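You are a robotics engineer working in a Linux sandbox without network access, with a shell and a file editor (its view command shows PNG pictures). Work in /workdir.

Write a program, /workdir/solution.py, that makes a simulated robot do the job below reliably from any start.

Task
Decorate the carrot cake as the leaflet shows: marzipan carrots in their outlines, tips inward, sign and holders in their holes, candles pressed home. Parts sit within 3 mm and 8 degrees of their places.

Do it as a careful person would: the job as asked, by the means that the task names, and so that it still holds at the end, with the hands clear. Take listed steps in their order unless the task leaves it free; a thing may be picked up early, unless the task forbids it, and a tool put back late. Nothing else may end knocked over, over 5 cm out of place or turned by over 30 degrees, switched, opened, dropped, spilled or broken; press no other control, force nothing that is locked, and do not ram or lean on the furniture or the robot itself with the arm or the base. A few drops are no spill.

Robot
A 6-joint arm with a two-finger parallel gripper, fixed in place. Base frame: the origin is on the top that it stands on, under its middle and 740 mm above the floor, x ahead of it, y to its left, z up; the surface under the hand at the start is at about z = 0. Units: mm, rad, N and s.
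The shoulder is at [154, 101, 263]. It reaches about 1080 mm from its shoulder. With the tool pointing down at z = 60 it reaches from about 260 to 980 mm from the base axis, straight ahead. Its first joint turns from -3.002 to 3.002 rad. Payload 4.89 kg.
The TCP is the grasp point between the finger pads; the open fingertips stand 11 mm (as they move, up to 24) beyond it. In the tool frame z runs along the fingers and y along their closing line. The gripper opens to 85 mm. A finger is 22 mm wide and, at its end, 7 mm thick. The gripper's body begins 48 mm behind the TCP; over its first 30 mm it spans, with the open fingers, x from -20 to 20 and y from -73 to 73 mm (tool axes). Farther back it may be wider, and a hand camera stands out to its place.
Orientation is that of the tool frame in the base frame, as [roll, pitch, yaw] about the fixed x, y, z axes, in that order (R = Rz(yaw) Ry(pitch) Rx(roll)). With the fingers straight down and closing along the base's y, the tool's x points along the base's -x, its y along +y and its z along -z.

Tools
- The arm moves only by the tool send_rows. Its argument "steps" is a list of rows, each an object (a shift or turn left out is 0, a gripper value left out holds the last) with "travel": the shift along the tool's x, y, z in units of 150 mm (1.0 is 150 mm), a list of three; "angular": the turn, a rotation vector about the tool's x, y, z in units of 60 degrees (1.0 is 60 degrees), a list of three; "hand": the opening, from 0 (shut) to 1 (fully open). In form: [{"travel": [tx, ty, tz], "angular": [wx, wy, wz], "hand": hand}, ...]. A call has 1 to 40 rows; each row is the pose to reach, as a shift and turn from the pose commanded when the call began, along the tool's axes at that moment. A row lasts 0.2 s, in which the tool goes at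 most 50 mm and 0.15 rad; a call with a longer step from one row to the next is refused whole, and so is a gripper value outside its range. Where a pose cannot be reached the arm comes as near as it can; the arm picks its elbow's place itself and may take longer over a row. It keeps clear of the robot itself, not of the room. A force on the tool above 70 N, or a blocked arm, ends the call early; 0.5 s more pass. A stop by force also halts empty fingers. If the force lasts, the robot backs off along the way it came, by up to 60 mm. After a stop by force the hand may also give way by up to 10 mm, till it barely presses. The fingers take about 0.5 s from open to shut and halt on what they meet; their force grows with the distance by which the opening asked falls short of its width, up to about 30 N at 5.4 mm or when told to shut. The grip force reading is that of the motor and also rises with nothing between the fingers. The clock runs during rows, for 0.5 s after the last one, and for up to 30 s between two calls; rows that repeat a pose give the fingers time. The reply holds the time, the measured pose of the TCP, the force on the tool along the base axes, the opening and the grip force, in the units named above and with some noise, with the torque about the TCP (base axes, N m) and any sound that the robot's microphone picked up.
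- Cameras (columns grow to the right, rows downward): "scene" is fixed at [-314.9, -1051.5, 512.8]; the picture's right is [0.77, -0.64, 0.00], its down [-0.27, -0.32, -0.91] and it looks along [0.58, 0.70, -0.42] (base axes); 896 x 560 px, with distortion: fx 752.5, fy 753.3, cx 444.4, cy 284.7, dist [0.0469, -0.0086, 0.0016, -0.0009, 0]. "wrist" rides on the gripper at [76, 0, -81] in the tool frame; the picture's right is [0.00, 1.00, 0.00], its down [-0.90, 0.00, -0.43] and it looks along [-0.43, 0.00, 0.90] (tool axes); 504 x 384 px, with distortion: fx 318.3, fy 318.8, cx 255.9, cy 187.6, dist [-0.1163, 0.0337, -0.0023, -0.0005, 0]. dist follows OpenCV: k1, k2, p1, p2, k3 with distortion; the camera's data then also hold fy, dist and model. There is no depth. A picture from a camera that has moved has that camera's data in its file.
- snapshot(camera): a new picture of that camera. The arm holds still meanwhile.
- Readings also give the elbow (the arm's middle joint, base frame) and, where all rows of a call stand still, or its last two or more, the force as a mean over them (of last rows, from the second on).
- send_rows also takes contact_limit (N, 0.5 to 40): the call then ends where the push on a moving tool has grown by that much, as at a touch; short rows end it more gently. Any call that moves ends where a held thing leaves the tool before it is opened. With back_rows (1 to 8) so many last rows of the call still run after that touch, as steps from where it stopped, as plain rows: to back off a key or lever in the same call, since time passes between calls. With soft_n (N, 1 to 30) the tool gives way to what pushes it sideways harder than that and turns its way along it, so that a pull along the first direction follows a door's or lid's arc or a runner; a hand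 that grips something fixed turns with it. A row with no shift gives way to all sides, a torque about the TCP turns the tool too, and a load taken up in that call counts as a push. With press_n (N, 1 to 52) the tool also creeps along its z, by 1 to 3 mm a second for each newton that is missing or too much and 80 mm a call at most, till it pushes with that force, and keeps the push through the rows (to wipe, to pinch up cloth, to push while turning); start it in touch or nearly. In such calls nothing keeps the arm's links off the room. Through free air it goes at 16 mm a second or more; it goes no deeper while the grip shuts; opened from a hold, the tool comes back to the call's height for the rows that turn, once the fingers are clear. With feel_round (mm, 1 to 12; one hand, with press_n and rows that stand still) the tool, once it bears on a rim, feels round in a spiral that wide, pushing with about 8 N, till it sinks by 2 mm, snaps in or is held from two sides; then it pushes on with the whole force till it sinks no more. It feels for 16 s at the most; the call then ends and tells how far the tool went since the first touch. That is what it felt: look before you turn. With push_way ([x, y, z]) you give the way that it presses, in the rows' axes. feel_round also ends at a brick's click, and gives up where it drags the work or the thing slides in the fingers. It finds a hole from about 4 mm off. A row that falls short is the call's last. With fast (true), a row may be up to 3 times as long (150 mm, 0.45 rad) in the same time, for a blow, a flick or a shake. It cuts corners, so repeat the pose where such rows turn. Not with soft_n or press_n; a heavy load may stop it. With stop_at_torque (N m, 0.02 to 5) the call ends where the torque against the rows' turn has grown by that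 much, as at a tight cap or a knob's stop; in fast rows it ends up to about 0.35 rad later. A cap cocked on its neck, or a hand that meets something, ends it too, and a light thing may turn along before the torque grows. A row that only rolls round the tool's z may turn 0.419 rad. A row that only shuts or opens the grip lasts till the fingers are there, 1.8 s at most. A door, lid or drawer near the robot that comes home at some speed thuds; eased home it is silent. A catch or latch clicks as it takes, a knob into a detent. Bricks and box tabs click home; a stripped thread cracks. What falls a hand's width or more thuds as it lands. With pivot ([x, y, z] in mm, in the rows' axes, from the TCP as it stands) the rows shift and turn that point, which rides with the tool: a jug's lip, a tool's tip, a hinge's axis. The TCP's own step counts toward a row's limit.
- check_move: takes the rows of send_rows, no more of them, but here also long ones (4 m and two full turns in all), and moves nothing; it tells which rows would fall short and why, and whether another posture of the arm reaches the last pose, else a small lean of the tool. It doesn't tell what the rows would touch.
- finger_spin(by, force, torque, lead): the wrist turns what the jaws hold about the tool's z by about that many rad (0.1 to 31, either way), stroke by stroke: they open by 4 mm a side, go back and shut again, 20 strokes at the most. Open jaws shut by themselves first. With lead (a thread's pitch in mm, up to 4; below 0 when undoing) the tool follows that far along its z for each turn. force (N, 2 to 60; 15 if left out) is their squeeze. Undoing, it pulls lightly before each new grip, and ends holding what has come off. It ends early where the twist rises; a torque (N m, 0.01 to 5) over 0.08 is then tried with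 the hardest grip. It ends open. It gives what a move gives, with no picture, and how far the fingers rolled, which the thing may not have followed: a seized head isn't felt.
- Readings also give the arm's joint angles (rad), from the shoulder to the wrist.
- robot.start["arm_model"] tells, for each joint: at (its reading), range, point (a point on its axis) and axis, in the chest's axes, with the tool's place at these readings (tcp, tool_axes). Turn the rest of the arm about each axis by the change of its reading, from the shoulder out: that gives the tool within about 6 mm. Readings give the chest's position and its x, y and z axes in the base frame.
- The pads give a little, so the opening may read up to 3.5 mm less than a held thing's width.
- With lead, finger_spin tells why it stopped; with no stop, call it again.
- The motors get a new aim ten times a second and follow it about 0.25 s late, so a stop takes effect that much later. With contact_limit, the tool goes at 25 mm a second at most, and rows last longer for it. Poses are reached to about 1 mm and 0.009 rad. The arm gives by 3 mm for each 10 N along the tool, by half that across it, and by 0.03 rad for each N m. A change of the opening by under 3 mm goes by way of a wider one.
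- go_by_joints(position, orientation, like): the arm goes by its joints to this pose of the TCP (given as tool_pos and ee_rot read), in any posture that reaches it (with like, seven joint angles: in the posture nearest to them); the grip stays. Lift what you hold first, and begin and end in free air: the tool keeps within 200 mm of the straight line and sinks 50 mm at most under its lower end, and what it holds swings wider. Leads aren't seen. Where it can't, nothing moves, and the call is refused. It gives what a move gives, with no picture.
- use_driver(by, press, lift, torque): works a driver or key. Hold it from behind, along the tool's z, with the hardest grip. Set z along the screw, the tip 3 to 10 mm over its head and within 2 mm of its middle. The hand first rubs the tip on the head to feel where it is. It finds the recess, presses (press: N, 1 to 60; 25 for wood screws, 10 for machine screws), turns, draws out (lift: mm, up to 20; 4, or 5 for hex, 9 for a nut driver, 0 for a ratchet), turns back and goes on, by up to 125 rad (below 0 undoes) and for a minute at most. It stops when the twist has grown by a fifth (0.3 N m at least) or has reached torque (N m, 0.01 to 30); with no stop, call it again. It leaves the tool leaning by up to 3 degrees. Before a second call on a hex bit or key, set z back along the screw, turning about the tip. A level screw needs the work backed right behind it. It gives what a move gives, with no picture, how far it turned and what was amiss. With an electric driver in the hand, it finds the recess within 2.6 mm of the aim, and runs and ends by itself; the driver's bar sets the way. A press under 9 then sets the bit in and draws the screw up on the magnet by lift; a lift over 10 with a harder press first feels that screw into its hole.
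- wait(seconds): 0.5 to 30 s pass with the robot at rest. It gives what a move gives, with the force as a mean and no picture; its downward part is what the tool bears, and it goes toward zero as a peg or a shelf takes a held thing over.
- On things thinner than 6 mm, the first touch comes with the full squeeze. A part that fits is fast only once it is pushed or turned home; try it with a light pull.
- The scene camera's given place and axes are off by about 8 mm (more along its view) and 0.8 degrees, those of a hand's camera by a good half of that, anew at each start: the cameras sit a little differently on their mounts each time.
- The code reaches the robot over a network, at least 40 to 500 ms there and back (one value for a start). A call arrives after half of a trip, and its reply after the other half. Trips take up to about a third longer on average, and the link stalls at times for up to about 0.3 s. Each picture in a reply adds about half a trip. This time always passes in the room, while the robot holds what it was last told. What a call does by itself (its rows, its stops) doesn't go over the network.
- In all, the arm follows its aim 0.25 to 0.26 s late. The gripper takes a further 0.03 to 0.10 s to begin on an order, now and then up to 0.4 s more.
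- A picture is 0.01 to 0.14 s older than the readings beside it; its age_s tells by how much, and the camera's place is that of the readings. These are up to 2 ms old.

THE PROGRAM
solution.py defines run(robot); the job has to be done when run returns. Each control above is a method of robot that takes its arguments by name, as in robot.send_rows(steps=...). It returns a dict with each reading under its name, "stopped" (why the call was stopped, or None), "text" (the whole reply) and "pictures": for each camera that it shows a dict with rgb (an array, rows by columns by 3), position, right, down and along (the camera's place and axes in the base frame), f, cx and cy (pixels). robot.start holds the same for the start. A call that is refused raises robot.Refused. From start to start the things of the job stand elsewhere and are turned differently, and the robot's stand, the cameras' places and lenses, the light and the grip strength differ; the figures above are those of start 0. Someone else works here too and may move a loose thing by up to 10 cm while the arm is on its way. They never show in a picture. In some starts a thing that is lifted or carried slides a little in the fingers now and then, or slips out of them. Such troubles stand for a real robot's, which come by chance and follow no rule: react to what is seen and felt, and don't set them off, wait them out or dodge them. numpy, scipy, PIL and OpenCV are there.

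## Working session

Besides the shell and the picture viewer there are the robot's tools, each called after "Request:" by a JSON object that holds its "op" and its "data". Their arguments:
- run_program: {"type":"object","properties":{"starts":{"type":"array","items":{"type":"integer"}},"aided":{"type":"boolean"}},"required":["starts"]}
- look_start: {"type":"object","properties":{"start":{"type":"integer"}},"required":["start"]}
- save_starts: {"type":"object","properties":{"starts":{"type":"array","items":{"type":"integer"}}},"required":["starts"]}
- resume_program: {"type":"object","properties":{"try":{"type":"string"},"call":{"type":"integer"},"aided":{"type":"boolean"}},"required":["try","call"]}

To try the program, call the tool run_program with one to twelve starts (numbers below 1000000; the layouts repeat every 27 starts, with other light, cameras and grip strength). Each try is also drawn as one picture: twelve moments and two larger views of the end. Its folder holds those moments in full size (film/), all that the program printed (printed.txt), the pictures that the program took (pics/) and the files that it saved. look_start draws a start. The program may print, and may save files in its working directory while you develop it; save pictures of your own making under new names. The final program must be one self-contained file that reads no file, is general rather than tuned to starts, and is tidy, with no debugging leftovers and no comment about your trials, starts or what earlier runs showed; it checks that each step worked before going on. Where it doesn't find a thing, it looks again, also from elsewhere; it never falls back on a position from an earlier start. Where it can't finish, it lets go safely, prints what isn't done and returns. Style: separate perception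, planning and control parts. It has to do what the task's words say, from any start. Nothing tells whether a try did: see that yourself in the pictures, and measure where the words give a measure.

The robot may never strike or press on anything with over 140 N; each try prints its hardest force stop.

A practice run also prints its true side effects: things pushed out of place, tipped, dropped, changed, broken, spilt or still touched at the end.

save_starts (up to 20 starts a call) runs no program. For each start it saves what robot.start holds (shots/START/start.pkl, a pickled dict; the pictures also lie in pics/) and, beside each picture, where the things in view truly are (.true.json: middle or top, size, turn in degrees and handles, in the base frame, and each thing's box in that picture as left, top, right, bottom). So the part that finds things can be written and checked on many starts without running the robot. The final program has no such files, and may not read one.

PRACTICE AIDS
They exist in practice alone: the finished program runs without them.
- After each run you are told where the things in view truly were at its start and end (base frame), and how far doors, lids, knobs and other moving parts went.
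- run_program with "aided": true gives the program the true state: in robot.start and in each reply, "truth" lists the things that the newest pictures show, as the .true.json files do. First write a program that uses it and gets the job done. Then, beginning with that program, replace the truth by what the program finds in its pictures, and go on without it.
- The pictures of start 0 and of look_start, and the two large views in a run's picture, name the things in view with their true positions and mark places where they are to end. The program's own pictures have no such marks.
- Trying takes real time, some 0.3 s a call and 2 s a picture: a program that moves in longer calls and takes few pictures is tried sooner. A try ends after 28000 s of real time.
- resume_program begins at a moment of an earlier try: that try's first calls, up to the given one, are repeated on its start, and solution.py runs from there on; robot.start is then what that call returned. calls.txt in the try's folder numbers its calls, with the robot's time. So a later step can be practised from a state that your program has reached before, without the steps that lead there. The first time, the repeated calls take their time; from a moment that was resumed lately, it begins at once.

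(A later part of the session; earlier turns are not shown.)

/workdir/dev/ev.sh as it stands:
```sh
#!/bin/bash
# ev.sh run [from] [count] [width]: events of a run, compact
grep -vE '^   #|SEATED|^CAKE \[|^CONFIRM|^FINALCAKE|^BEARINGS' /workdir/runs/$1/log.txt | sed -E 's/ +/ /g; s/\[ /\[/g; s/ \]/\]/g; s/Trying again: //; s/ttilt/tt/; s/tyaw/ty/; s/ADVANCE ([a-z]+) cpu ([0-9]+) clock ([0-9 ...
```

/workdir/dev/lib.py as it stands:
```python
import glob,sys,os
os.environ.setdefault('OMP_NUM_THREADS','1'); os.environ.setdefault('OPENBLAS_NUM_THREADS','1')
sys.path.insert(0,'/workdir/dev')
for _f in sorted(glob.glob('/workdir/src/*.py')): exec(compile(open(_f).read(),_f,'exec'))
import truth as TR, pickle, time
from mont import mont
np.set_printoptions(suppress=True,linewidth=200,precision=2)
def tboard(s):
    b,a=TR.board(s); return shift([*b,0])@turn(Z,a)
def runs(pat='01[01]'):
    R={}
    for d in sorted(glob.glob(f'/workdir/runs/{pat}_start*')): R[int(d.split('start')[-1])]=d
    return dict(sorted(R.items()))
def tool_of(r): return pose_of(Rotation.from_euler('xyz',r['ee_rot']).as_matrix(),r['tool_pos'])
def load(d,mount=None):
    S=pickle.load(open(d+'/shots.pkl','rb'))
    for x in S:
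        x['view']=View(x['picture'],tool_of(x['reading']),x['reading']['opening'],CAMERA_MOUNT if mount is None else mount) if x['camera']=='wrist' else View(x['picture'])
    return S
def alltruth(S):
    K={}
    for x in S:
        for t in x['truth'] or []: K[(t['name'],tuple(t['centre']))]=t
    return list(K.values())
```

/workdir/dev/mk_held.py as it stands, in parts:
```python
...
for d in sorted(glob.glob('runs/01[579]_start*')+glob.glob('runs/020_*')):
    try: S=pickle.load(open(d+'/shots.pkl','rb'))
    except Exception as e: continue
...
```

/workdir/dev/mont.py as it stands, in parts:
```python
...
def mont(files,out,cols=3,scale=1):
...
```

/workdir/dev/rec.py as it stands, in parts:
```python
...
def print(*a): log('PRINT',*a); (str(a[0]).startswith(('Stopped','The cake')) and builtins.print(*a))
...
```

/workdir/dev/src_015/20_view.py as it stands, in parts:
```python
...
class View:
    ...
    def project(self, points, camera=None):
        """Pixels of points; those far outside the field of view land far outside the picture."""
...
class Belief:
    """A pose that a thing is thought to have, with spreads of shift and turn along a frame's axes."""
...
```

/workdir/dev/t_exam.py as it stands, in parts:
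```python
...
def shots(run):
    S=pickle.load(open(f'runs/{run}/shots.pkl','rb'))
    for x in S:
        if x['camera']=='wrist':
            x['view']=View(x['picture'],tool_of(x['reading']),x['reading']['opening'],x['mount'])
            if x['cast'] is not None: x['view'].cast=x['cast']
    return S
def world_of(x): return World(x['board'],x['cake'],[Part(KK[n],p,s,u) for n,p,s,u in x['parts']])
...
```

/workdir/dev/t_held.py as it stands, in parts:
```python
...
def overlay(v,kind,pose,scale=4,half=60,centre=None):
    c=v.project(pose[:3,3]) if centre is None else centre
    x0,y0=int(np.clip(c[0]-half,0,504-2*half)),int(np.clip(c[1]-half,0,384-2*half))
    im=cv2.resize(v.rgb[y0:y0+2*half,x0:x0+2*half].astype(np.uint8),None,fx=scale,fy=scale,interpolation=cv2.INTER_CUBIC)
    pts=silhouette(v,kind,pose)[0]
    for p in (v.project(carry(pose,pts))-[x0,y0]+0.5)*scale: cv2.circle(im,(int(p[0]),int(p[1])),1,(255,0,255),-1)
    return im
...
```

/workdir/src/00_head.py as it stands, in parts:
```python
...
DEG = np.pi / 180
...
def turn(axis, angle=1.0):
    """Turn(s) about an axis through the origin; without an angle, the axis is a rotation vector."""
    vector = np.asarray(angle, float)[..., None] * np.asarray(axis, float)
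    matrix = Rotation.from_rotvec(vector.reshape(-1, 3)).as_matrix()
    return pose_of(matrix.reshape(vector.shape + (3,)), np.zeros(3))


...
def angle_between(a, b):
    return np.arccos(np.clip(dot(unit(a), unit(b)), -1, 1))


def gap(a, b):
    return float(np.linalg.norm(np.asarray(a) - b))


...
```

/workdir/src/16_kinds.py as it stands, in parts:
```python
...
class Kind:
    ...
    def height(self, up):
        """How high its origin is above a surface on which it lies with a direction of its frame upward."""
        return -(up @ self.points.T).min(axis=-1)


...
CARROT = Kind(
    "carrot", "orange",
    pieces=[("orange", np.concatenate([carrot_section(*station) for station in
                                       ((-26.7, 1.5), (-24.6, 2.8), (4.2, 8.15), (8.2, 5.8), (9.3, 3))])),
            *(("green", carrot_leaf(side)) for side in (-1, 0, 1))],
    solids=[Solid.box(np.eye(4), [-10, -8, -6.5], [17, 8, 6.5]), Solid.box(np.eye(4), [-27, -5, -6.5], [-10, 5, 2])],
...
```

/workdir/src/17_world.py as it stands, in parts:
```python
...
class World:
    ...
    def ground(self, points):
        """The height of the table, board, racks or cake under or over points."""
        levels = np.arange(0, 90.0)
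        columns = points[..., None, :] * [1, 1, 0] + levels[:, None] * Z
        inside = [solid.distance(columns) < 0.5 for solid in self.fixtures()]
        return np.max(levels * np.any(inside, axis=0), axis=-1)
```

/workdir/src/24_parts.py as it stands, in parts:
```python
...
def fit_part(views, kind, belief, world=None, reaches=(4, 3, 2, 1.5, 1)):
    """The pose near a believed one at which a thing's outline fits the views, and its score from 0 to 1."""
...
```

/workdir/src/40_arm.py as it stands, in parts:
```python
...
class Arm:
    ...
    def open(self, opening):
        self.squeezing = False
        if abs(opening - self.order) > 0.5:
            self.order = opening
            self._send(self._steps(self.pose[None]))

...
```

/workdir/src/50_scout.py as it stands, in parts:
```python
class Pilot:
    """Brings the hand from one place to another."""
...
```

```bash
cd /workdir && for s in 62 43 53 34; do echo == $s; dev/ev.sh 025_start$s 1 60 400 | grep -v 'grip 0 o32>1[56].[0-9] 0 pad(0,5)  | HOVER . d0 0 pt0 | LOW True $' | grep -v 'EX candle.*snap *$' | sed -E 's/^FIND +\| //' | cut -c1-230; done
```

```text
== 62

EX carrot [723.6 -244.7 7.3] tilt 0 yaw -93 err [-0.1 0.2 0.3] tt 0 ty -92.0 | c55 | SHOVE True [25. 0. 0.] 0
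EX carrot [665.4 -154.3 9.] tilt 62 yaw -1 err [0.5 -0.2 1.4] tt 68 ty 1.0 | c60 | SHOVE True [0. 70. 0.] 0
EX carrot [665.6 -87.7 7.5] tilt 69 yaw 14 err [-0.2 0.1 -0.] tt 68 ty 15.0 | c71 | TOOK carrot grip 1 o32>14.6 9v pad(-0,3) bench | HOVER -1 d0 59^ pt39
EX carrot [672.5 -39.7 6.2] tilt 164 yaw 30 err [0.3 -0.1 -0.2] tt 164 ty 31.0 | c75 | TOOK carrot grip 0 o32>15.5 59^ pad(-9,5) bench | HOVER -1 d0 44v pt60
EX carrot [665. -59.8 8.] GONE | EX carrot [660.8 -89.8 6.8] tilt 128 yaw -84 err [-0.7 0. 0.7] tt 128 ty -84.0 | c81 | TOOK carrot grip 0 o32>15.4 5 pad(-0,3) bench | HOVER -1 d0 14^ pt135
EX carrot [682.2 -64.7 6.8] tilt 126 yaw -100 err [0. 0.1 0.8] tt 128 ty -99.0 | c84 | TOOK carrot grip 0 o32>15.3 7 pad(2,3) bench | HOVER -1 d0 11 pt122
EX carrot [685.7 -73.1 6.8] tilt 131 yaw -102 err [-0.3 0.6 0.7] tt 128 ty -102.0 | c87 | TOOK carrot grip 0 o32>15.2 46v pad(7,3) bench | HOVER -1 d2 64^ pt47
EX carrot [685.2 -51.5 8.] GONE | EX carrot [663.5 -65.7 6.8] tilt 127 yaw -123 err [0.1 0.4 0.6] tt 128 ty -122.0 | c94 | TOOK carrot grip 0 o32>15.1 7 pad(-0,3) bench | HOVER -1 d0 14^ pt135
EX carrot [683.6 -63.3 6.8] tilt 131 yaw -118 err [-0.1 0.1 0.8] tt 128 ty -118.0 | c98 | TOOK carrot grip 0 o32>15.1 48^ pad(-7,3) bench | HOVER -1 d2 59v pt51
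EX carrot [676.9 -50.9 8.] GONE | EX carrot [655.2 -72.9 6.7] tilt 131 yaw -67 err [-0.7 -0.5 0.6] tt 128 ty -66.0 | c103 | TOOK carrot grip 0 o32>15.3 46v pad(7,3) bench | HOVER -1 d2 65^ pt47
EX carrot [679.9 -97.4 6.1] tilt 164 yaw 36 err [0. 0.8 -0.2] tt 164 ty 36.0 | c107 | TOOK carrot grip 0 o32>15.1 59^ pad(-9,5) bench | HOVER -1 d0 44v pt60
EX carrot [719.2 -97.7 8.] GONE | EX carrot [720.8 -127.6 6.2] tilt 164 yaw -84 err [0.3 0.2 -0.2] tt 164 ty -82.0 | c113 | TOOK carrot grip 0 o32>15.2 44v pad(7,3) bench | HOVER -1 d0 59^ pt60
EX carrot [722.6 -92.6 8.] GONE | EX carrot [705.3 -115.4 8.1] tilt 27 yaw -111 err [0.1 0.3 3.7] tt 164 ty -114.0 | c119 | TOOK carrot grip 0 o32>15.5 15^ pad(-4,2)  | HOVER 1 d0 14 pt0 | LOW True 
EX carrot [743.1 -243.9 6.5] tilt 0 yaw -90 err [0. 0.1 -0.5] tt 0 ty -90.0 | c124 | TOOK carrot grip 0 o25>15.9 0 pad(0,5)  | HOVER 2 d0 0 pt0 | LOW True 
EX holder [407.8 -408. 18.] tilt 90 yaw -66 err [-0.1 -0.3 -0.] tt 92 ty 24.0 | c131 | TOOK holder grip 0 o32>15.8 30^ pad(-4,3)  | HOVER 1 d6 60v pt0 | LOW True 
EX holder [197.2 -312.8 7.] tilt 180 yaw 157 err [0.2 0.2 -0.5] tt 180 ty 155.0 | c138 | TOOK holder grip 1 o32>3.9 14v pad(0,9) bench | HOVER -1 d1 60^ pt105
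EX holder [354.1 -427. 18.] tilt 90 yaw -164 err [0.2 -0.3 -0.] tt 90 ty -74.0 | c147 | TOOK holder grip 0 o32>16.0 15v pad(-0,3)  | HOVER 0 d6 75^ pt0 | LOW True 
EX holder [170.1 -318.7 8.] tilt 90 yaw -21 err [0.3 -0.3 -0.] tt 90 ty -111.0 | c152 | TOOK holder grip 0 o32>16.0 15v pad(-0,3)  | HOVER 3 d6 74^ pt0 | LOW True 
EX holder [245. -448.1 17.6] tilt 100 yaw -161 err [-0.1 -0.1 0.2] tt 97 ty -72.0 | c158 | TOOK holder grip 0 o32>16.2 24v pad(-4,5)  | HOVER 2 d3 75^ pt0 | LOW True 
EX sign [660.4 -410.7 67.6] tilt 2 yaw -90 err [0.2 -0.9 -0.3] tt 4 ty -180.0 | c164 | TOOK sign grip 0 o20>4.2 2 pad(0,17)  | HOVER 0 d0 0 pt0 | LOW True 
DOUBT sign 0 0.82 [3.6 -0.1 -0.6] [-0. -4.3 0.1] err [-4.4 -0.9 -0.5] tt 2 ty 97.0
PRINT The cake is decorated.
real 1655 cpu 192 shots 134 clock 1458.4

== 43

EX carrot [40.8 -510.4 6.5] tilt 0 yaw 102 err [-0.2 0.7 -0.5] tt 0 ty 102.0 | c41 | TOOK carrot grip 0 o25>14.8 0 pad(-2,2)  | HOVER 0 d0 0 pt0 | CAKE? | HOVER 0 d0 0 pt0 | LOW True 
EX carrot [305.7 -194.7 6.5] tilt 0 yaw 176 err [-0.3 -0.1 -0.5] tt 0 ty 175.0 | c45 | NOWAY | TOOK carrot grip 0 o40>15.5 15^ pad(-4,3) skew20 bench | HOVER -1 d0 15^ pt0
EX carrot [316.7 -119. 6.5] tilt 0 yaw -156 err [0.3 -0. -0.5] tt 0 ty -156.0 | c51 | TOOK carrot grip 0 o32>15.8 14^ pad(-4,3)  | HOVER 1 d0 15^ pt0 | CAKE? | HOVER 1 d0 14^ pt0 | LOW True 
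EX carrot [240.6 -154.5 6.5] tilt 0 yaw -67 err [0.7 0.1 -0.5] tt 0 ty -68.0 | c57 | TOOK carrot grip 0 o32>15.6 15^ pad(-4,3)  | HOVER 2 d0 14^ pt0 | LOW True 
EX holder [264.2 -342.1 18.] tilt 90 yaw -168 err [-0.6 -0.1 -0.] tt 92 ty -78.0 | c61 | TOOK holder grip 1 o32>4.1 0 pad(2,5) bench | HOVER -1 d0 0 pt90
EX holder [-1.5 -711. 8.] tilt 90 yaw 155 err [0.1 -0.1 -0.] tt 92 ty -116.0 | c65 | TOOK holder grip 0 o32>16.1 15v pad(-0,3)  | HOVER 2 d6 75^ pt0 | CAKE? | HOVER 2 d6 75^ pt0 | LOW True 
EX holder [66.6 -324.1 20.7] tilt 36 yaw 4 err [1.1 -0.5 1.] tt 46 ty 28.0 | c71
PRINT the fingers did not get hold of the holder.
EX holder [51.4 -309.7 8.] tilt 90 yaw -104 err [-0.3 -0.5 0.] tt 90 ty -15.0 | c75
PRINT the hand cannot get at a holder.
EX holder [193.5 -731.1 8.] tilt 90 yaw 40 err [0.3 -0.3 1.] tt 83 ty -46.0 | c83 | TOOK holder grip 1 o32>3.8 0 pad(2,5) bench | HOVER -1 d0 0 pt90
EX holder [33.7 -714.5 8.] tilt 90 yaw 17 err [-0.3 -0.3 1.] tt 83 ty -72.0 | c89 | TOOK holder grip 0 o32>15.8 14v pad(-4,3)  | HOVER 0 d6 74^ pt0 | CAKE? | HOVER 0 d6 74^ pt0
PRINT The holder has slid in the fingers. | HOVER 1 d0 64^ pt0 | LOW True 
EX holder [67.2 -323.8 20.4] tilt 142 yaw 10 err [1.5 -0.8 15.9] tt 46 ty 28.0 | c96
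PRINT the fingers did not get hold of the holder.
EX holder [51.4 -309.8 8.] tilt 90 yaw -105 err [-0.2 -0.7 0.] tt 90 ty -15.0 | c101 | SHOVE True [-17.7 -17.7 0.] 29^
EX holder [67.4 -323.9 18.9] tilt 47 yaw 3 err [0.5 -0.3 0.4] tt 46 ty 25.0 | c109 | TOOK holder grip 0 o32>16.1 16v pad(6,7)  | HOVER 0 d6 30^ pt0 | CAKE? | HOVER 0 d6 29^ pt0 | LOW True 
EX holder [36.3 -315.4 8.] tilt 90 yaw -105 err [-0.3 -0.3 0.] tt 90 ty 165.0 | c116 | TOOK holder grip 0 o25>15.1 59^ pad(-5,3)  | HOVER 3 d3 29v pt0 | LOW True 
EX sign [309. -289.5 68.1] tilt 5 yaw 0 err [-1.9 0.7 0.2] tt 3 ty -90.0 | c121 | TOOK sign grip 0 o20>4.1 4 pad(0,17)  | HOVER 0 d0 0 pt0 | LOW True 
PRINT The cake is decorated.
real 1334 cpu 150 shots 118 clock 1081.6

== 53

EX carrot [220.6 -294.6 16.5] tilt 0 yaw -83 err [-0. 0.3 -0.5] tt 0 ty -82.0 | c57 | TOOK carrot grip 0 o32>15.8 0 pad(0,5)  | HOVER 2 d0 0 pt0
PRINT The carrot has slid in the fingers. | HOVER 2 d0 4 pt0 | LOW True 
EX carrot [100.8 -316.8 7.7] tilt 75 yaw -90 err [-0.2 0.1 0.3] tt 68 ty -91.0 | c61 | SHOVE True [-25. 0. 0.] 19
EX carrot [91.7 -313.1 6.9] tilt 120 yaw -93 err [-0. -0.2 0.8] tt 115 ty -95.0 | c66 | TOOK carrot grip 1 o62>12.4 18v pad(5,3) skew40 bench
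PRINT a move ended early: stopped in row 3: the held thing left the tool; the commanded pose is now the measured one.
FIND ! | EX carrot [89.7 -317.4 8.] GONE | EX carrot [-5. -292.3 6.5] tilt 0 yaw -38 err [0.1 -0.2 -0.5] tt 0 ty -38.0
EX carrot [-5.1 -292.2 6.5] tilt 0 yaw -38 err [-0.1 -0.2 -0.5] tt 0 ty -38.0 | c75 | TOOK carrot grip 0 o32>15.6 44v pad(7,3) bench | HOVER -1 d0 30v pt15
EX carrot [18.8 -724.6 6.5] tilt 0 yaw 48 err [0.5 -0.3 -0.5] tt 0 ty 48.0 | c78 | TOOK carrot grip 0 o32>15.8 0 pad(0,5)  | HOVER 1 d0 0 pt0 | CAKE? | HOVER 1 d0 0 pt0 | LOW True 
EX holder [97.7 -594.2 7.] tilt 180 yaw -58 err [-0.3 -0.2 -0.5] tt 180 ty -101.0 | c85 | TOOK holder grip 1 o32>3.6 15v pad(0,9) bench | HOVER -1 d1 59^ pt105
EX holder [50.6 -720.9 8.] tilt 90 yaw -3 err [0.1 -0.4 -0.] tt 90 ty 87.0 | c92 | TOOK holder grip 0 o32>15.4 15v pad(-0,3)  | HOVER 2 d6 75^ pt0 | LOW True 
EX holder [122.9 -652.9 18.] tilt 90 yaw 113 err [-0.3 0.4 -0.] tt 90 ty -156.0 | c97
PRINT the fingers did not get hold of the holder.
EX holder [131.4 -698.4 18.] tilt 90 yaw 11 err [0.1 -0.3 -0.] tt 90 ty 102.0 | c101 | TOOK holder grip 1 o32>3.9 0 pad(2,5) bench | HOVER -1 d0 0 pt90
EX holder [40.6 -717.4 8.] tilt 90 yaw 10 err [0.2 -0.2 -0.] tt 90 ty 101.0 | c107 | TOOK holder grip 0 o32>15.6 15v pad(-4,3)  | HOVER 0 d6 74^ pt0 | CAKE? | HOVER 0 d6 74^ pt0 | LOW True 
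EX holder [340. -721. 8.] tilt 90 yaw 21 err [0.1 0.6 -0.] tt 90 ty 111.0 | c113 | TOOK holder grip 1 o21>4.1 14v pad(-2,3) bench | HOVER -1 d0 15v pt90
EX holder [43.6 -709. 8.] tilt 90 yaw 31 err [0.5 0.1 -0.] tt 90 ty 121.0 | c118 | NOWAY | TOOK holder grip 0 o32>16.2 30v pad(4,3)  | HOVER 1 d6 59^ pt0 | LOW True 
EX holder [123.3 -652.8 18.] tilt 90 yaw 114 err [0.1 0.5 0.] tt 90 ty -156.0 | c125
PRINT the fingers did not get hold of the holder.
EX holder [122.9 -652.7 18.] tilt 90 yaw 114 err [-0.3 0.6 -0.] tt 90 ty -156.0 | c132
PRINT the fingers did not get hold of the holder.
EX holder [122.8 -652.8 18.] tilt 90 yaw 113 err [-0.4 0.4 -0.] tt 90 ty -156.0 | c138 | TOOK holder grip 0 o32>15.4 14 pad(-7,3) bench | HOVER -1 d0 0 pt90
EX holder [16. -716.9 8.] tilt 90 yaw 123 err [0.2 0.1 0.] tt 90 ty -147.0 | c142 | TOOK holder grip 0 o32>15.7 60^ pad(-7,5)  | HOVER 3 d6 30v pt0 | CAKE? | HOVER 3 d6 29v pt0 | LOW True 
EX sign [357.2 -289.9 67.] tilt 7 yaw 1 err [-1.2 0.1 -0.8] tt 5 ty -89.0 | c150 | TOOK sign grip 0 o20>4.2 6 pad(0,17)  | HOVER 0 d0 0 pt0 | LOW True 
PRINT The cake is decorated.
real 1577 cpu 176 shots 126 clock 1374.4

== 34

EX carrot [295.4 -176.6 6.5] tilt 0 yaw -38 err [0.5 -0.4 -0.5] tt 0 ty -39.0 | c38 | TOOK carrot grip 0 o25>15.9 0 pad(-2,5)  | HOVER 2 d0 0 pt0 | LOW True 
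EX carrot [380.7 49.7 16.3] tilt 5 yaw -174 err [-0.4 0.2 -0.5] tt 0 ty -175.0 | c41 | TOOK carrot grip 0 o32>15.7 6 pad(0,5)  | HOVER 1 d0 0 pt0 | LOW True 
EX holder [588.1 -10.5 18.] tilt 90 yaw 24 err [0.4 -0.3 -0.] tt 90 ty 114.0 | c50 | TOOK holder grip 0 o32>15.8 0 pad(0,5) bench | HOVER -1 d0 0 pt90
EX holder [419.7 -386. 8.] tilt 90 yaw -35 err [-0.1 -0.6 -0.] tt 90 ty 55.0 | c54 | TOOK holder grip 0 o32>15.3 14v pad(-0,3)  | HOVER 2 d6 75^ pt0 | CAKE? | HOVER 2 d6 74^ pt0 | LOW True 
EX holder [746.4 -271.4 7.9] tilt 90 yaw 179 err [-0.1 0.5 -0.1] tt 92 ty -91.0 | c63 | TOOK holder grip 1 o25>4.1 0 pad(2,5) bench | HOVER -1 d0 0 pt90
EX holder [513.9 -479.6 8.] tilt 90 yaw 139 err [0.1 0.1 -0.] tt 92 ty -131.0 | c68 | TOOK holder grip 0 o32>15.9 30v pad(4,3)  | HOVER 0 d6 59^ pt0 | CAKE? | HOVER 0 d6 60^ pt0 | LOW True 
EX holder [708.8 -356.3 7.] tilt 180 yaw 43 err [-0.2 -0.3 -0.5] tt 180 ty -71.0 | c73 | TOOK holder grip 1 o32>3.9 15v pad(-0,9) bench | HOVER -1 d1 59^ pt105
EX holder [555.3 -465.7 8.] tilt 90 yaw 44 err [0.5 0.6 -0.] tt 90 ty -46.0 | c77 | TOOK holder grip 0 o32>16.1 29v pad(4,3)  | HOVER 1 d6 59^ pt0 | CAKE? | HOVER 1 d6 59^ pt0 | LOW True 
EX holder [778. -313.5 26.] tilt 0 yaw 37 err [0. 0.5 -0.5] tt 1 ty -33.0 | c84 | TOOK holder grip 0 o32>15.5 0 pad(-0,9)  | HOVER 3 d0 0 pt0 | LOW True 
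EX sign [458.8 49.3 66.8] tilt 4 yaw 45 err [-1.2 0.6 -1.2] tt 3 ty -45.0 | c89 | TOOK sign grip 0 o20>4.1 2 pad(0,17)  | HOVER 0 d0 0 pt0 | LOW True 
DOUBT sign 0 0.64 [0.3 0.1 -1.] [1. -8.8 0.1] err [2.9 3.8 -1.6] tt 2 ty -45.0
PRINT The cake is decorated.
real 1104 cpu 118 shots 100 clock 876.8
```

```bash
cd /workdir
cat src/24_parts.py
```

```text
def silhouette(view, kind, pose, spacing=2.5):
    """Points round a thing's outline in a view, with their outward normals and their pieces' numbers."""
    hulls, found = [], []
    for _, points in kind.pieces:
        pixels = view.project(carry(pose, points))
        ring = cv2.convexHull(pixels.astype(np.float32), returnPoints=False)[:, 0]
        ring = np.r_[ring, ring[0]]
        edges = np.diff(pixels[ring], axis=0)
        run = np.r_[0, np.cumsum(np.linalg.norm(edges, axis=1))]
        count = int(np.clip(run[-1] / spacing, 6, 90))
        stops = (np.arange(count) + 0.5) * run[-1] / count
        edge = np.clip(np.searchsorted(run, stops) - 1, 0, len(edges) - 1)
        share = ((stops - run[edge]) / np.maximum(np.diff(run)[edge], 1e-9))[:, None]
        outward = unit(edges)[:, ::-1] * [1, -1]
        hulls.append((outward, dot(outward, pixels[ring[:-1]])))
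        found.append(((1 - share) * points[ring[edge]] + share * points[ring[edge + 1]], outward[edge]))
    points, normals = map(np.concatenate, zip(*found))
    piece = np.repeat(np.arange(len(found)), [len(some) for some, _ in found])
    beyond, outer = view.project(carry(pose, points)) + normals, np.ones(len(points), bool)
    for number, (outward, offsets) in enumerate(hulls):
        outer &= (piece == number) | ((beyond @ outward.T - offsets).max(axis=1) > 0.5)
    return points[outer], normals[outer], piece[outer]


def edge_marks(view, kind, pose, reach, world=None):
    """Where a thing's outline shows, up to `reach` px from where it should, and how well each point fits."""
    points, normals, piece = silhouette(view, kind, pose)
    placed = carry(pose, points)
    pixels = view.project(placed)
    seen = view.read(view.clear, pixels) > 0.9
    if world is not None:
        seen &= world.in_sight(view.eye, placed + 0.7 * Z, world.near(kind, pose[:3, 3], 20)[:1])
    points, normals, piece, pixels = points[seen], normals[seen], piece[seen], pixels[seen]
    if not len(points):
        return Marks(view, points, pixels, normals), np.zeros(0)
    steps = np.arange(-reach - 3, reach + 3.1, 0.5)
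    lines = pixels[:, None] + normals[:, None] * steps[:, None]
    rgb, own = view.read(view.rgb, lines), np.zeros(lines.shape[:2])
    colours = np.array([colour for colour, _ in kind.pieces])[piece]
    for colour in set(colours):
        own[colours == colour] = view.read(view.colour(colour), lines[colours == colour])
    own = ndimage.uniform_filter1d(own, 5, axis=1)
    drop = np.clip(own[:, 2:-10] - own[:, 10:-2], 0, 1)
    change = np.linalg.norm(rgb[:, 8:-4] - rgb[:, 4:-8], axis=-1) / (rgb[:, 6:-6].mean(axis=-1) + 30)
    strength, offsets = np.sqrt(change) * (drop + 0.15), steps[6:-6]
    best = (strength * np.exp(-0.5 * (offsets / (1.5 * reach)) ** 2)).argmax(axis=1)
    near = np.abs(np.arange(len(offsets)) - best[:, None]) <= 3
    peak = np.maximum(change - 0.6 * (change * near).max(axis=1, keepdims=True), 0) * near
    offset = peak @ offsets / np.maximum(peak.sum(axis=1), 1e-9)
    rows = np.arange(len(best))
    certainty = ramp(change[rows, best], 0.02, 0.1) * (0.25 + 0.75 * ramp(drop[rows, best], 0.05, 0.45))
    marks = Marks(view, points, pixels + normals * offset[:, None], normals, certainty)
    return marks, certainty * np.exp(-0.5 * (offset / 0.8) ** 2)


def agreement(views, kind, pose, world=None):
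    """How well each point of a thing's outline that is in sight fits the views, from 0 to 1."""
    return np.concatenate([edge_marks(view, kind, pose, 2, world)[1] for view in views])


def fit_part(views, kind, belief, world=None, reaches=(4, 3, 2, 1.5, 1)):
    """The pose near a believed one at which a thing's outline fits the views, and its score from 0 to 1."""
    pose = belief.pose
    for reach in reaches:
        found = [edge_marks(view, kind, pose, max(reach * view.scale(pose[:3, 3]), 1.5), world)[0] for view in views]
        pose = adjust(pose, [marks for marks in found if len(marks.points)], belief, 0.4 * reach)
    fits = agreement(views, kind, pose, world)
    return pose, fits.sum() / max(len(fits), 25)


def peaks(view, kind, world):
    """Rays through the middles of patches that have a kind's colour and lie in the work area."""
    scale = view.focal[0] / max(view.eye[2] - 20, 100)
    patch = cv2.GaussianBlur(view.colour(kind.colour) * view.clear, (0, 0), 3.5 * scale)
    size = 2 * int(7 * scale) + 1
    highest = patch == cv2.dilate(patch, np.ones((size, size), np.uint8))
    rows, columns = np.nonzero(highest & (patch > 0.22) & (patch > cv2.blur(patch, (4 * size, 4 * size)) + 0.13))
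    if not len(rows):
        return np.zeros((0, 3))
    pixels = np.c_[columns, rows][np.argsort(-patch[rows, columns])]
    return view.rays(pixels)[within(carry(inverse(world.board), view.on_level(pixels, 10))[:, :2], *WORK_AREA)]


def guesses(views, kind, world, eye, ray):
    """For each way of lying, the pose on a ray that covers most of the kind's colours."""
    line = eye + ray * ((np.arange(min(eye[2] - 40, 130), 0, -1.5) - eye[2]) / min(ray[2], -0.2))[:, None]
    above = line[:, 2] - world.ground(line)
    cores = [(colour, 0.5 * (points + points.mean(axis=0))[::3]) for colour, points in kind.pieces]
    spins = turn(Z, np.arange(24) * 15 * DEG)
    for rest in kind.rests + kind.leans:
        height = kind.height(rest[2, :3])
        reached = np.flatnonzero(above < height)
        if not len(reached) or above[reached[0]] < height - 12:
            continue
        poses = (shift(line[reached[0]]) @ spins @ rest)[:, None] @ shift(kind.middles)
        poses = poses.reshape(-1, 4, 4)
        cover = np.mean([view.read(view.colour(colour), view.project(carry(poses, core))).mean(axis=1)
                         for view in views for colour, core in cores], axis=0)
        if cover.max() > 0.3:
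            yield poses[cover.argmax()]


@dataclass
class Bearing(Belief):
    """A belief that also holds that a thing bears on some solids: with both its halves, if both are near them."""

    halves: list = ()
    solids: list = ()

    def rows(self, pose):
        rows = [super().rows(pose)]
        gaps = [clearance(self.solids, carry(pose, half)[:, None], 9) for half in self.halves]
        for half, some in zip(self.halves, gaps):
            if some.min() < max(min(map(min, gaps)), 0) + 3:
                point = half[some.argmin()]
                normal = unit(clearance(self.solids, carry(pose, point + 0.1 * np.eye(3))[:, None], 10) - some.min())
                rows.append((np.r_[normal, np.cross(point, normal)][None] / 0.4, [some.min() / 0.4]))
        return tuple(map(np.concatenate, zip(*rows)))


def settled(views, kind, pose, score, world):
    """A fit made to agree with how things lie: bearing on something, and in a level rest if nearly so."""
    solids = [solid for solid in world.fixtures() if solid.distance(pose[:3, 3]) < 70]
    if abs(clearance(solids, carry(pose, kind.shell), 9)) > 6:
        return pose, score
    belief = Bearing(pose, [3, 3, 3, 0.2, 0.2, 0.2], halves=kind.halves, solids=solids)
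    pose, score = fit_part(views, kind, belief, world, (1.5, 1))
    for rest in kind.rests:
        up = pose[:3, :3] @ rest[2, :3]
        if kind.round and abs(rest[2, 2]) < 0.5:
            up = unit(np.cross(pose[:3, 2], np.cross(Z, pose[:3, 2])))
        tilt = angle_between(up, Z)
        flat = pose_of(turn(unit(np.cross(up, Z)), tilt)[:3, :3] @ pose[:3, :3], pose[:3, 3])
        flat[2, 3] = world.ground(pose[:3, 3]) + kind.height(rest[2, :3])
        near = tilt < (14 if kind.round else 25) * DEG and abs(flat[2, 3] - pose[2, 3]) < 3
        if near and clearance(solids, carry(flat, kind.points), 1) > -1.5:
            flat, flat_score = fit_part(views, kind, Belief(flat, [3, 3, 0.6, 0.003, 0.003, 0.2]), world, (1.5, 1))
            if flat_score > score - 0.15:
                pose, score = flat, flat_score + 0.035 * (rest is kind.rests[0])
    return shift(-clearance(solids, carry(pose, kind.shell), 3) * Z) @ pose, score


def stick_shown(view, pose, ends):
    """How plainly a thin stick stands out from what is on both sides of it."""
    points = carry(pose, np.linspace(*ends, 8))
    across = normals_in(view, points, unit(points[-1] - points[0])) * view.scale(points[0])
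    pixels = view.project(points) + across * np.arange(-4, 4.1, 0.5)[:, None, None]
    rgb = view.read(view.rgb, pixels)
    middle, sides = rgb[5:-5], np.stack([rgb[:-10], rgb[10:]])
    ridge = np.linalg.norm(middle - sides, axis=-1).min(axis=0) / (sides.mean(axis=(0, -1)) + 30)
    return np.mean(np.minimum(ridge, 0.4) * view.read(view.clear, pixels).min(axis=0), axis=1).max()


def lettering_shown(view, pose):
    """How well a view bears out that the sign's lettering is on its -x face, from -1 to 1."""
    facing = unit(view.eye - pose[:3, 3]) @ pose[:3, 0]
    pixels = view.project(carry(pose, grid([2 * np.sign(facing)], np.arange(-20, 20), np.arange(-12, 12))))
    red, green = view.read(view.rgb, pixels).reshape(40, 24, 3)[..., :2].transpose(2, 0, 1)
    detail = np.abs(green - cv2.GaussianBlur(green, (0, 0), 2)).mean() / (red.mean() + 10)
    return -facing * (2 * ramp(detail, 0.015, 0.05) - 1) * view.read(view.clear, pixels).min()


def right_way_round(views, kind, pose):
    """Of the poses in which a thing has the same outline, the one that its sticks and lettering bear out."""
    def evidence(option):
        sticks = sum(stick_shown(view, option, ends) for view in views for ends in kind.sticks)
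        return sticks + sum(lettering_shown(view, option) for view in views if kind is SIGN)

    options = [pose, *(pose @ flip for flip in kind.flips)]
    return max((option for option in options if option[2, 2] > -0.9 or not kind.flips), key=evidence)


SLIDES = grid(np.arange(-9, 9.1, 0.75), np.arange(-9, 9.1, 1.5), np.arange(-20, 21, 2.5) * DEG)


def held_as_seen(view, kind, held):
    """A held thing's pose in the tool's frame: as believed, unless a view shows that it has slid between the pads."""
    pivot = shift((fingertip(view.opening) - 6) * Z)
    options = shift(SLIDES[:, :2] @ [X, Z]) @ pivot @ turn(Y, SLIDES[:, 2]) @ inverse(pivot) @ held
    points, normals, _ = silhouette(view, kind, view.tool @ held, 1.5)
    ends = (np.abs(normals[:, 1]) > 0.4) & (np.abs(carry(held, points)[:, 1]) < view.opening / 2 + 0.5)
    if not ends.any():
        return held
    pixels, normals = view.project(carry(view.tool @ options, points[ends])), normals[ends]
    inside, outside = view.read(view.rgb, pixels - 1.5 * normals), view.read(view.rgb, pixels + 1.5 * normals)
    edges = ramp(np.linalg.norm(inside - outside, axis=-1) / ((inside + outside).mean(axis=-1) / 2 + 30), 0.03, 0.35)
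    if kind is not HOLDER:
        near = view.read(cv2.dilate(view.colour(kind.colour), np.ones((7, 3))), pixels + normals * [[[[-5]]], [[[6]]]])
        edges *= (0.4 + 0.6 * near[0]) * (1 - near[1])
    sizes = np.linalg.norm(SLIDES / [3.5, 3.5, 9 * DEG], axis=1)
    scores = edges.mean(axis=1) - 0.03 * sizes ** 2
    lead = scores.max() - scores[sizes < 0.55].max()
    return options[scores.argmax()] if lead > (0.15 if kind is HOLDER else 0.08) else held


def ring_shown(view, cake, hole):
    """The share of the ring round a hole in the cake that a view shows."""
    pixels = view.project(carry(cake, hole + lathe((3.5, 0.5), (5, 0.5))))
    return view.read(view.colour("ring") * view.clear, pixels).mean()


def upright_frame(kind, pose):
    """The pose of a round thing with its y axis level, if it lies; any other pose as it is."""
    return frame_along(pose[:3, 2], pose[:3, 3]) if kind.round and abs(pose[2, 2]) < 0.95 else pose


def nearest_spin(kind, pose, earlier):
    """The pose of a round thing turned about its axis as it was earlier; any other pose as it is."""
    relative = inverse(pose) @ earlier
    return pose @ turn(Z, kind.round * np.arctan2(relative[1, 0] - relative[0, 1], relative[0, 0] + relative[1, 1]))


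def spot_parts(views, kind, world, near=None, reach=np.inf):
    """Loose things of a kind that some views show, as poses and scores, best first."""
    found = [fit_part(views, kind, Belief(pose, [2, 2, 3, 0.06, 0.06, 0.06]), world, (6, 4, 2.5, 1.5, 1))
             for pose in world.sockets(kind) if near is None or gap(pose[:3, 3], near) < reach]
    found = [(pose, score + 0.2) for pose, score in found if score > 0.3]
    for view in views:
        for ray in peaks(view, kind, world):
            if near is not None and np.linalg.norm(np.cross(near - view.eye, ray)) > reach:
                continue
            line = view.eye + ray * np.arange(60, 600, 2.0)[:, None]
            if any(score > 0.55 and clearance(kind.solids, carry(inverse(pose), line), 2) < 1
                   for pose, score in found):
                continue
            fits = [fit_part(views, kind, Belief(guess, [4, 4, 3, 0.25, 0.25, 0.25]), None, (4, 2.5, 1.5))
                    for guess in guesses(views, kind, world, view.eye, ray)]
            fits = [fit_part(views, kind, Belief(pose, [3, 3, 3, 0.2, 0.2, 0.2]), world, (1.5, 1))
                    for pose, score in sorted(fits, key=lambda fit: -fit[1])[:3] if score > 0.25]
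            fits = [settled(views, kind, *fit, world) for fit in fits]
            fits = [fit for fit in fits if abs(clearance(world.fixtures(), carry(fit[0], kind.points), 9)) < 4]
            if fits:
                found.append(max(fits, key=lambda fit: fit[1]))
    distinct = []
    for pose, score in sorted(found, key=lambda fit: -fit[1]):
        if all(gap(pose[:3, 3], other[:3, 3]) > 11 for other, _ in distinct):
            distinct.append((right_way_round(views, kind, pose), score))
    return distinct
```

```bash
cd /workdir && cat dev/t_held.py | head -20; cat > dev/t_roll0.py <<'E'
from t_exam import *
def rest_at(roll):
    """the carrot's turn when it lies at a roll"""
    best=min(((CARROT.height((turn(Y,p*DEG)@turn(X,roll*DEG))[2,:3])+(turn(Y,p*DEG)@turn(X,roll*DEG))[2,:3]@[-4,0,0],p) for p in np.arange(-25,25,0.5)))
    return turn(Y,best[1]*DEG)@turn(X,roll*DEG),best
if __name__=='__main__':
  for r in (0,20,34,54,68,90,115,128,145,164,180): T,b=rest_at(r); print(r,b,np.degrees(angle_between(T[:3,2],Z)).round(1),CARROT.height(T[2,:3]).round(1))
  for run in ('025_start62','025_start41'):
    S=shots(run)
    for i,x in enumerate(S):
        if x['tag'].endswith('examine'):
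            for t in x['truth']:
                if t['name']=='marzipan carrot' and t['tilt']>150 and abs(gap(x['view'].eye,t['centre'])-190)<45: print(run,i,t)
E
./py dev/t_roll0.py | cut -c1-200
```

```text
from t_exam import *
def overlay(v,kind,pose,scale=4,half=60,centre=None):
    c=v.project(pose[:3,3]) if centre is None else centre
    x0,y0=int(np.clip(c[0]-half,0,504-2*half)),int(np.clip(c[1]-half,0,384-2*half))
    im=cv2.resize(v.rgb[y0:y0+2*half,x0:x0+2*half].astype(np.uint8),None,fx=scale,fy=scale,interpolation=cv2.INTER_CUBIC)
    pts=silhouette(v,kind,pose)[0]
    for p in (v.project(carry(pose,pts))-[x0,y0]+0.5)*scale: cv2.circle(im,(int(p[0]),int(p[1])),1,(255,0,255),-1)
    return im
if __name__=='__main__':
  ims=[]
  for a in sys.argv[1:]:
    run,idx=a.split(':'); S=shots(run)
    for i in idx.split(','):
        x=S[int(i)]; n,p,_,_=x['held']; v=x['view']; P=v.tool@p; ims.append(overlay(v,KK[n],P))
        print(i,x['tag'],[(t['centre'],t['tilt']) for t in x['truth'] or [] if gap(t['centre'],P[:3,3])<40 and n in t['name']],carry(P,[0,0,-9.5]))
  mont(ims,'pics/a.png',3,1)
0 (np.float64(6.5), np.float64(0.0)) 0.0 6.5
20 (np.float64(7.284512486113299), np.float64(-1.5)) 20.1 7.4
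34 (np.float64(7.241277002183682), np.float64(-3.0)) 34.1 7.5
54 (np.float64(7.181094344297906), np.float64(-5.0)) 54.2 7.5
68 (np.float64(6.967289466276928), np.float64(-7.0)) 68.2 7.5
90 (np.float64(6.51919618761062), np.float64(-10.5)) 90.0 7.2
115 (np.float64(5.871404378560504), np.float64(-13.5)) 114.3 6.8
128 (np.float64(5.5156269254805), np.float64(-15.0)) 126.5 6.6
145 (np.float64(5.083377248933791), np.float64(-16.5)) 141.8 6.2
164 (np.float64(4.8189604198056895), np.float64(-17.5)) 156.5 6.0
180 (np.float64(4.781984411276111), np.float64(-17.5)) 162.5 6.0
025_start62 23 {'name': 'marzipan carrot', 'centre': [668.0, -42.0, 5.0], 'size': [44.0, 16.0, 13.0], 'yaw': 31.0, 'tilt': 164, 'foot_top_z': [-7.0, 17.0]}
025_start62 24 {'name': 'marzipan carrot', 'centre': [668.0, -42.0, 5.0], 'size': [44.0, 16.0, 13.0], 'yaw': 31.0, 'tilt': 164, 'foot_top_z': [-7.0, 17.0]}
025_start62 50 {'name': 'marzipan carrot', 'centre': [676.0, -101.0, 5.0], 'size': [44.0, 16.0, 13.0], 'yaw': 36.0, 'tilt': 164, 'foot_top_z': [-7.0, 17.0]}
025_start62 51 {'name': 'marzipan carrot', 'centre': [676.0, -101.0, 5.0], 'size': [44.0, 16.0, 13.0], 'yaw': 36.0, 'tilt': 164, 'foot_top_z': [-7.0, 17.0]}
025_start62 53 {'name': 'marzipan carrot', 'centre': [720.0, -123.0, 5.0], 'size': [44.0, 16.0, 13.0], 'yaw': -82.0, 'tilt': 164, 'foot_top_z': [-7.0, 17.0]}
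025_start62 54 {'name': 'marzipan carrot', 'centre': [720.0, -123.0, 5.0], 'size': [44.0, 16.0, 13.0], 'yaw': -82.0, 'tilt': 164, 'foot_top_z': [-7.0, 17.0]}
025_start62 55 {'name': 'marzipan carrot', 'centre': [720.0, -123.0, 5.0], 'size': [44.0, 16.0, 13.0], 'yaw': -82.0, 'tilt': 164, 'foot_top_z': [-7.0, 17.0]}
025_start62 56 {'name': 'marzipan carrot', 'centre': [720.0, -123.0, 5.0], 'size': [44.0, 16.0, 13.0], 'yaw': -82.0, 'tilt': 164, 'foot_top_z': [-7.0, 17.0]}
025_start62 58 {'name': 'marzipan carrot', 'centre': [707.0, -111.0, 5.0], 'size': [44.0, 16.0, 13.0], 'yaw': -114.0, 'tilt': 164, 'foot_top_z': [-7.0, 17.0]}
025_start62 59 {'name': 'marzipan carrot', 'centre': [707.0, -111.0, 5.0], 'size': [44.0, 16.0, 13.0], 'yaw': -114.0, 'tilt': 164, 'foot_top_z': [-7.0, 17.0]}
025_start62 60 {'name': 'marzipan carrot', 'centre': [707.0, -111.0, 5.0], 'size': [44.0, 16.0, 13.0], 'yaw': -114.0, 'tilt': 164, 'foot_top_z': [-7.0, 17.0]}
025_start62 61 {'name': 'marzipan carrot', 'centre': [707.0, -111.0, 5.0], 'size': [44.0, 16.0, 13.0], 'yaw': -114.0, 'tilt': 164, 'foot_top_z': [-7.0, 17.0]}
025_start41 24 {'name': 'marzipan carrot', 'centre': [71.0, -699.0, 5.0], 'size': [44.0, 16.0, 13.0], 'yaw': -3.0, 'tilt': 164, 'foot_top_z': [-7.0, 17.0]}
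025_start41 25 {'name': 'marzipan carrot', 'centre': [71.0, -699.0, 5.0], 'size': [44.0, 16.0, 13.0], 'yaw': -3.0, 'tilt': 164, 'foot_top_z': [-7.0, 17.0]}
```

```bash
cd /workdir && cat > dev/t_roll1.py <<'E'
from t_roll0 import *
from t_held import overlay
ROLLS=[0,30,55,68,90,115,130,150,180,-150,-130,-115,-90,-68,-55,-30]
RESTS=[rest_at(r)[0] for r in ROLLS]
def exams(run):
    S=shots(run); i=0; seen=set()
    while i<len(S)-1:
        a,b=S[i],S[i+1]
        if not(a['tag'].endswith('examine') and b['tag'].endswith('examine')): i+=1; continue
        i+=2; V=[a['view'],b['view']]
        for t in b['truth']:
            c=np.array(t['centre']); key=(tuple(c),t['tilt'])
            if t['name']!='marzipan carrot' or key in seen or c[2]>40 or max(abs(gap(v.eye,c)-190) for v in V)>20 or max(np.abs(v.project(c)-v.centre).max() for v in V)>130: continue
            seen.add(key); yield i-2,V,world_of(b),t
def profile(V,w,t):
    c=np.array(t['centre'],float); out=[]
    for R in RESTS:
        P=turn(Z,t['yaw']*DEG)@R; P[:3,3]=c+P[:3,0]*5; P[2,3]=w.ground(c)+CARROT.height(R[2,:3])
        out.append(fit_part(V,CARROT,Belief(P,[3,3,0.6,0.003,0.003,0.2]),None,(3,2,1.5,1)))
    return out
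if __name__=='__main__':
  print(' '*22,*['%4d'%r for r in ROLLS]); ims=[]
  for run in sys.argv[1:]:
    for i,V,w,t in exams(run):
        F=profile(V,w,t); s=np.array([f[1] for f in F])
        print(run[-4:],'%3d t%3d best %4d  '%(i,t['tilt'],ROLLS[s.argmax()]),*['%4d'%(100*x) for x in s])
        if t['tilt']==164 and len(ims)<12: ims+=[overlay(v,CARROT,F[8][0],4,45) for v in V]
  mont(ims,'pics/a.png',4,1)
E
./py dev/t_roll1.py 025_start62 025_start41
```

```text
                          0   30   55   68   90  115  130  150  180 -150 -130 -115  -90  -68  -55  -30
rt62  10 t  0 best    0     83   78   72   62   61   64   73   74   77   75   73   65   67   64   70   77
rt62  12 t 68 best  -55     59   59   53   52   59   59   64   59   59   58   61   60   74   77   78   68
rt62  14 t  0 best    0     82   72   63   62   52   59   66   71   73   75   72   63   56   52   59   70
rt62  20 t 68 best  -68     59   60   64   63   49   55   63   66   59   62   70   76   77   84   78   68
rt62  23 t164 best    0     71   67   65   60   58   56   63   69   69   68   67   61   58   51   61   66
rt62  26 t128 best -130     74   72   66   65   58   51   59   62   69   78   84   76   69   56   61   66
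rt62  31 t128 best -130     68   69   60   58   56   60   61   62   68   78   86   82   61   71   72   70
rt62  34 t128 best -130     77   77   71   72   63   60   69   71   73   80   84   78   61   58   69   76
rt62  37 t128 best -130     70   71   70   68   62   56   60   59   66   74   83   83   73   65   67   68
rt62  42 t128 best -130     72   73   70   70   63   58   64   71   72   77   83   79   58   57   70   71
rt62  47 t128 best -130     73   74   69   67   62   62   68   69   71   79   82   77   58   63   66   72
rt62  50 t164 best  180     74   68   64   62   58   67   71   74   75   73   66   62   52   65   69   74
rt62  55 t164 best  180     71   69   69   65   60   55   66   73   74   73   68   58   62   46   58   64
rt62  58 t164 best    0     77   71   69   61   63   64   73   72   72   73   72   63   62   58   66   68
rt62  66 t  0 best    0     86   79   72   69   57   61   70   76   79   79   77   68   62   54   68   75
rt41   6 t  0 best    0     82   78   68   61   69   72   77   76   73   73   72   64   64   74   73   78
rt41  12 t  0 best    0     84   69   59   50   58   63   73   78   74   68   63   51   54   61   65   74
rt41  18 t  0 best    0     81   76   76   69   64   75   74   73   73   73   70   65   60   72   71   75
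rt41  21 t 68 best   68     57   65   75   80   70   64   62   59   56   61   56   49   50   55   57   56
rt41  24 t164 best    0     73   70   63   56   62   63   70   68   69   70   68   58   60   57   62   68
rt41  27 t128 best -130     74   73   65   66   58   57   64   65   71   79   85   76   68   64   67   71
rt41  30 t128 best -130     68   73   71   71   70   71   69   70   71   79   85   79   59   73   77   75
rt41  35 t128 best -130     66   70   65   65   56   57   58   57   63   74   84   79   65   61   63   67
rt41  40 t128 best -130     61   67   61   60   59   63   62   60   63   73   84   68   69   69   67   61
rt41  43 t115 best  115     60   62   60   54   68   80   75   64   57   53   55   52   62   59   63   63
rt41  46 t  0 best    0     86   80   72   69   58   60   69   76   80   78   75   70   57   55   66   76
```

View /workdir/pics/a.png

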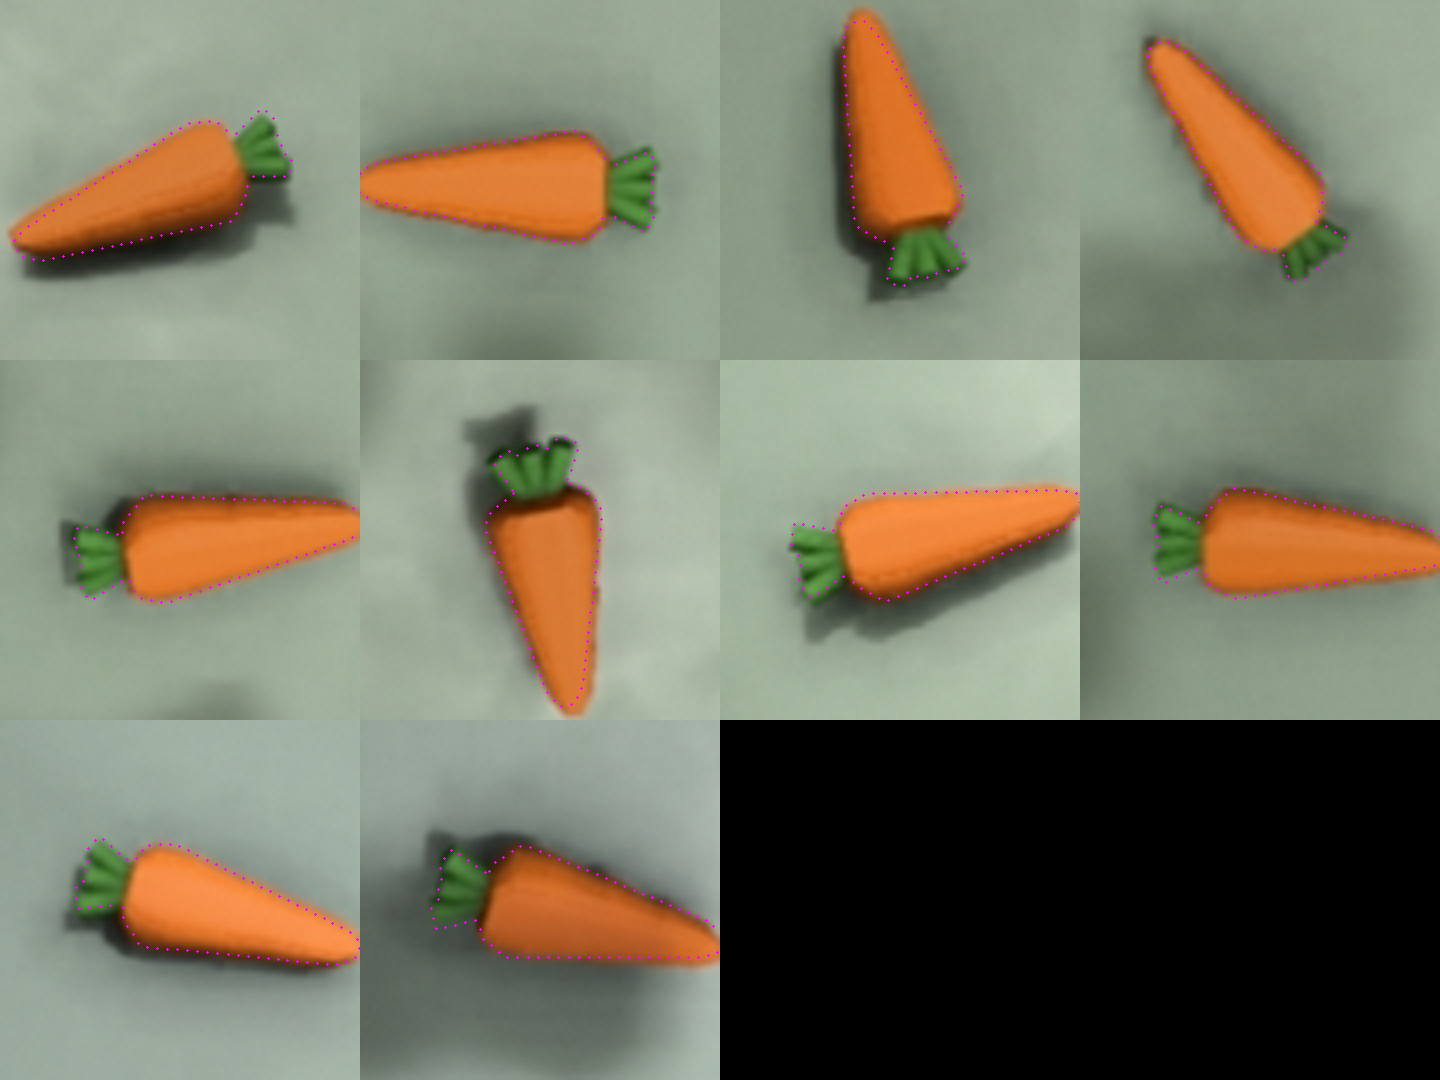

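```bash
cd /workdir && ls runs | tr '\n' ' ' | cut -c1-1500; cat > dev/mk_rolls.py <<'E'
from t_roll1 import *
D=[]
for d in sorted(glob.glob('runs/01[4-9]*')+glob.glob('runs/02[0-5]*')):
    run=d[5:]
    if not os.path.exists(d+'/shots.pkl'): continue
    try:
        n=0
        for i,V,w,t in exams(run):
            c=np.array(t['centre'],float)
            if t['tilt']==0 and n>=1: continue
            if t['tilt'] not in (0,54,55,68,115,128,145,164): continue
            n+=t['tilt']==0
            D.append((run,i,[(v.rgb.astype(np.uint8),v.focal,v.centre,v.lens,v.tool,v.opening,v.camera,v.cast) for v in V],w.board,w.cake,t))
    except Exception as e: print(run,repr(e)[:80])
pickle.dump(D,open('dev/rolls.pkl','wb'))
import collections; print(collections.Counter(d[-1]['tilt'] for d in D))
E
./py dev/mk_rolls.py
```

```text
002_start1 004_start0 005_start0 006_start25 007_start20 007_start8 008_start8 009_start0 010_start0 010_start1 010_start19 010_start8 011_start10 011_start11 011_start12 011_start13 011_start14 011_start18 011_start2 011_start20 011_start3 011_start5 011_start6 011_start9 012_start12 012_start7 013_start12 014_start12 015_start0 015_start12 015_start13 015_start14 015_start16 015_start18 015_start19 015_start20 015_start26 015_start5 015_start8 015_start9 016_start26 017_start18 017_start19 017_start5 017_start8 018_start0 018_start28 018_start30 018_start31 019_start0 019_start28 019_start30 019_start31 020_start27 020_start30 020_start31 020_start34 025_start34 025_start41 025_start43 025_start47 025_start53 025_start62 027_start101 027_start137 027_start47 028_start101 028_start128 
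Counter({68: 27, 0: 21, 128: 21, 164: 7, 115: 6, 54: 3, 145: 1})
```

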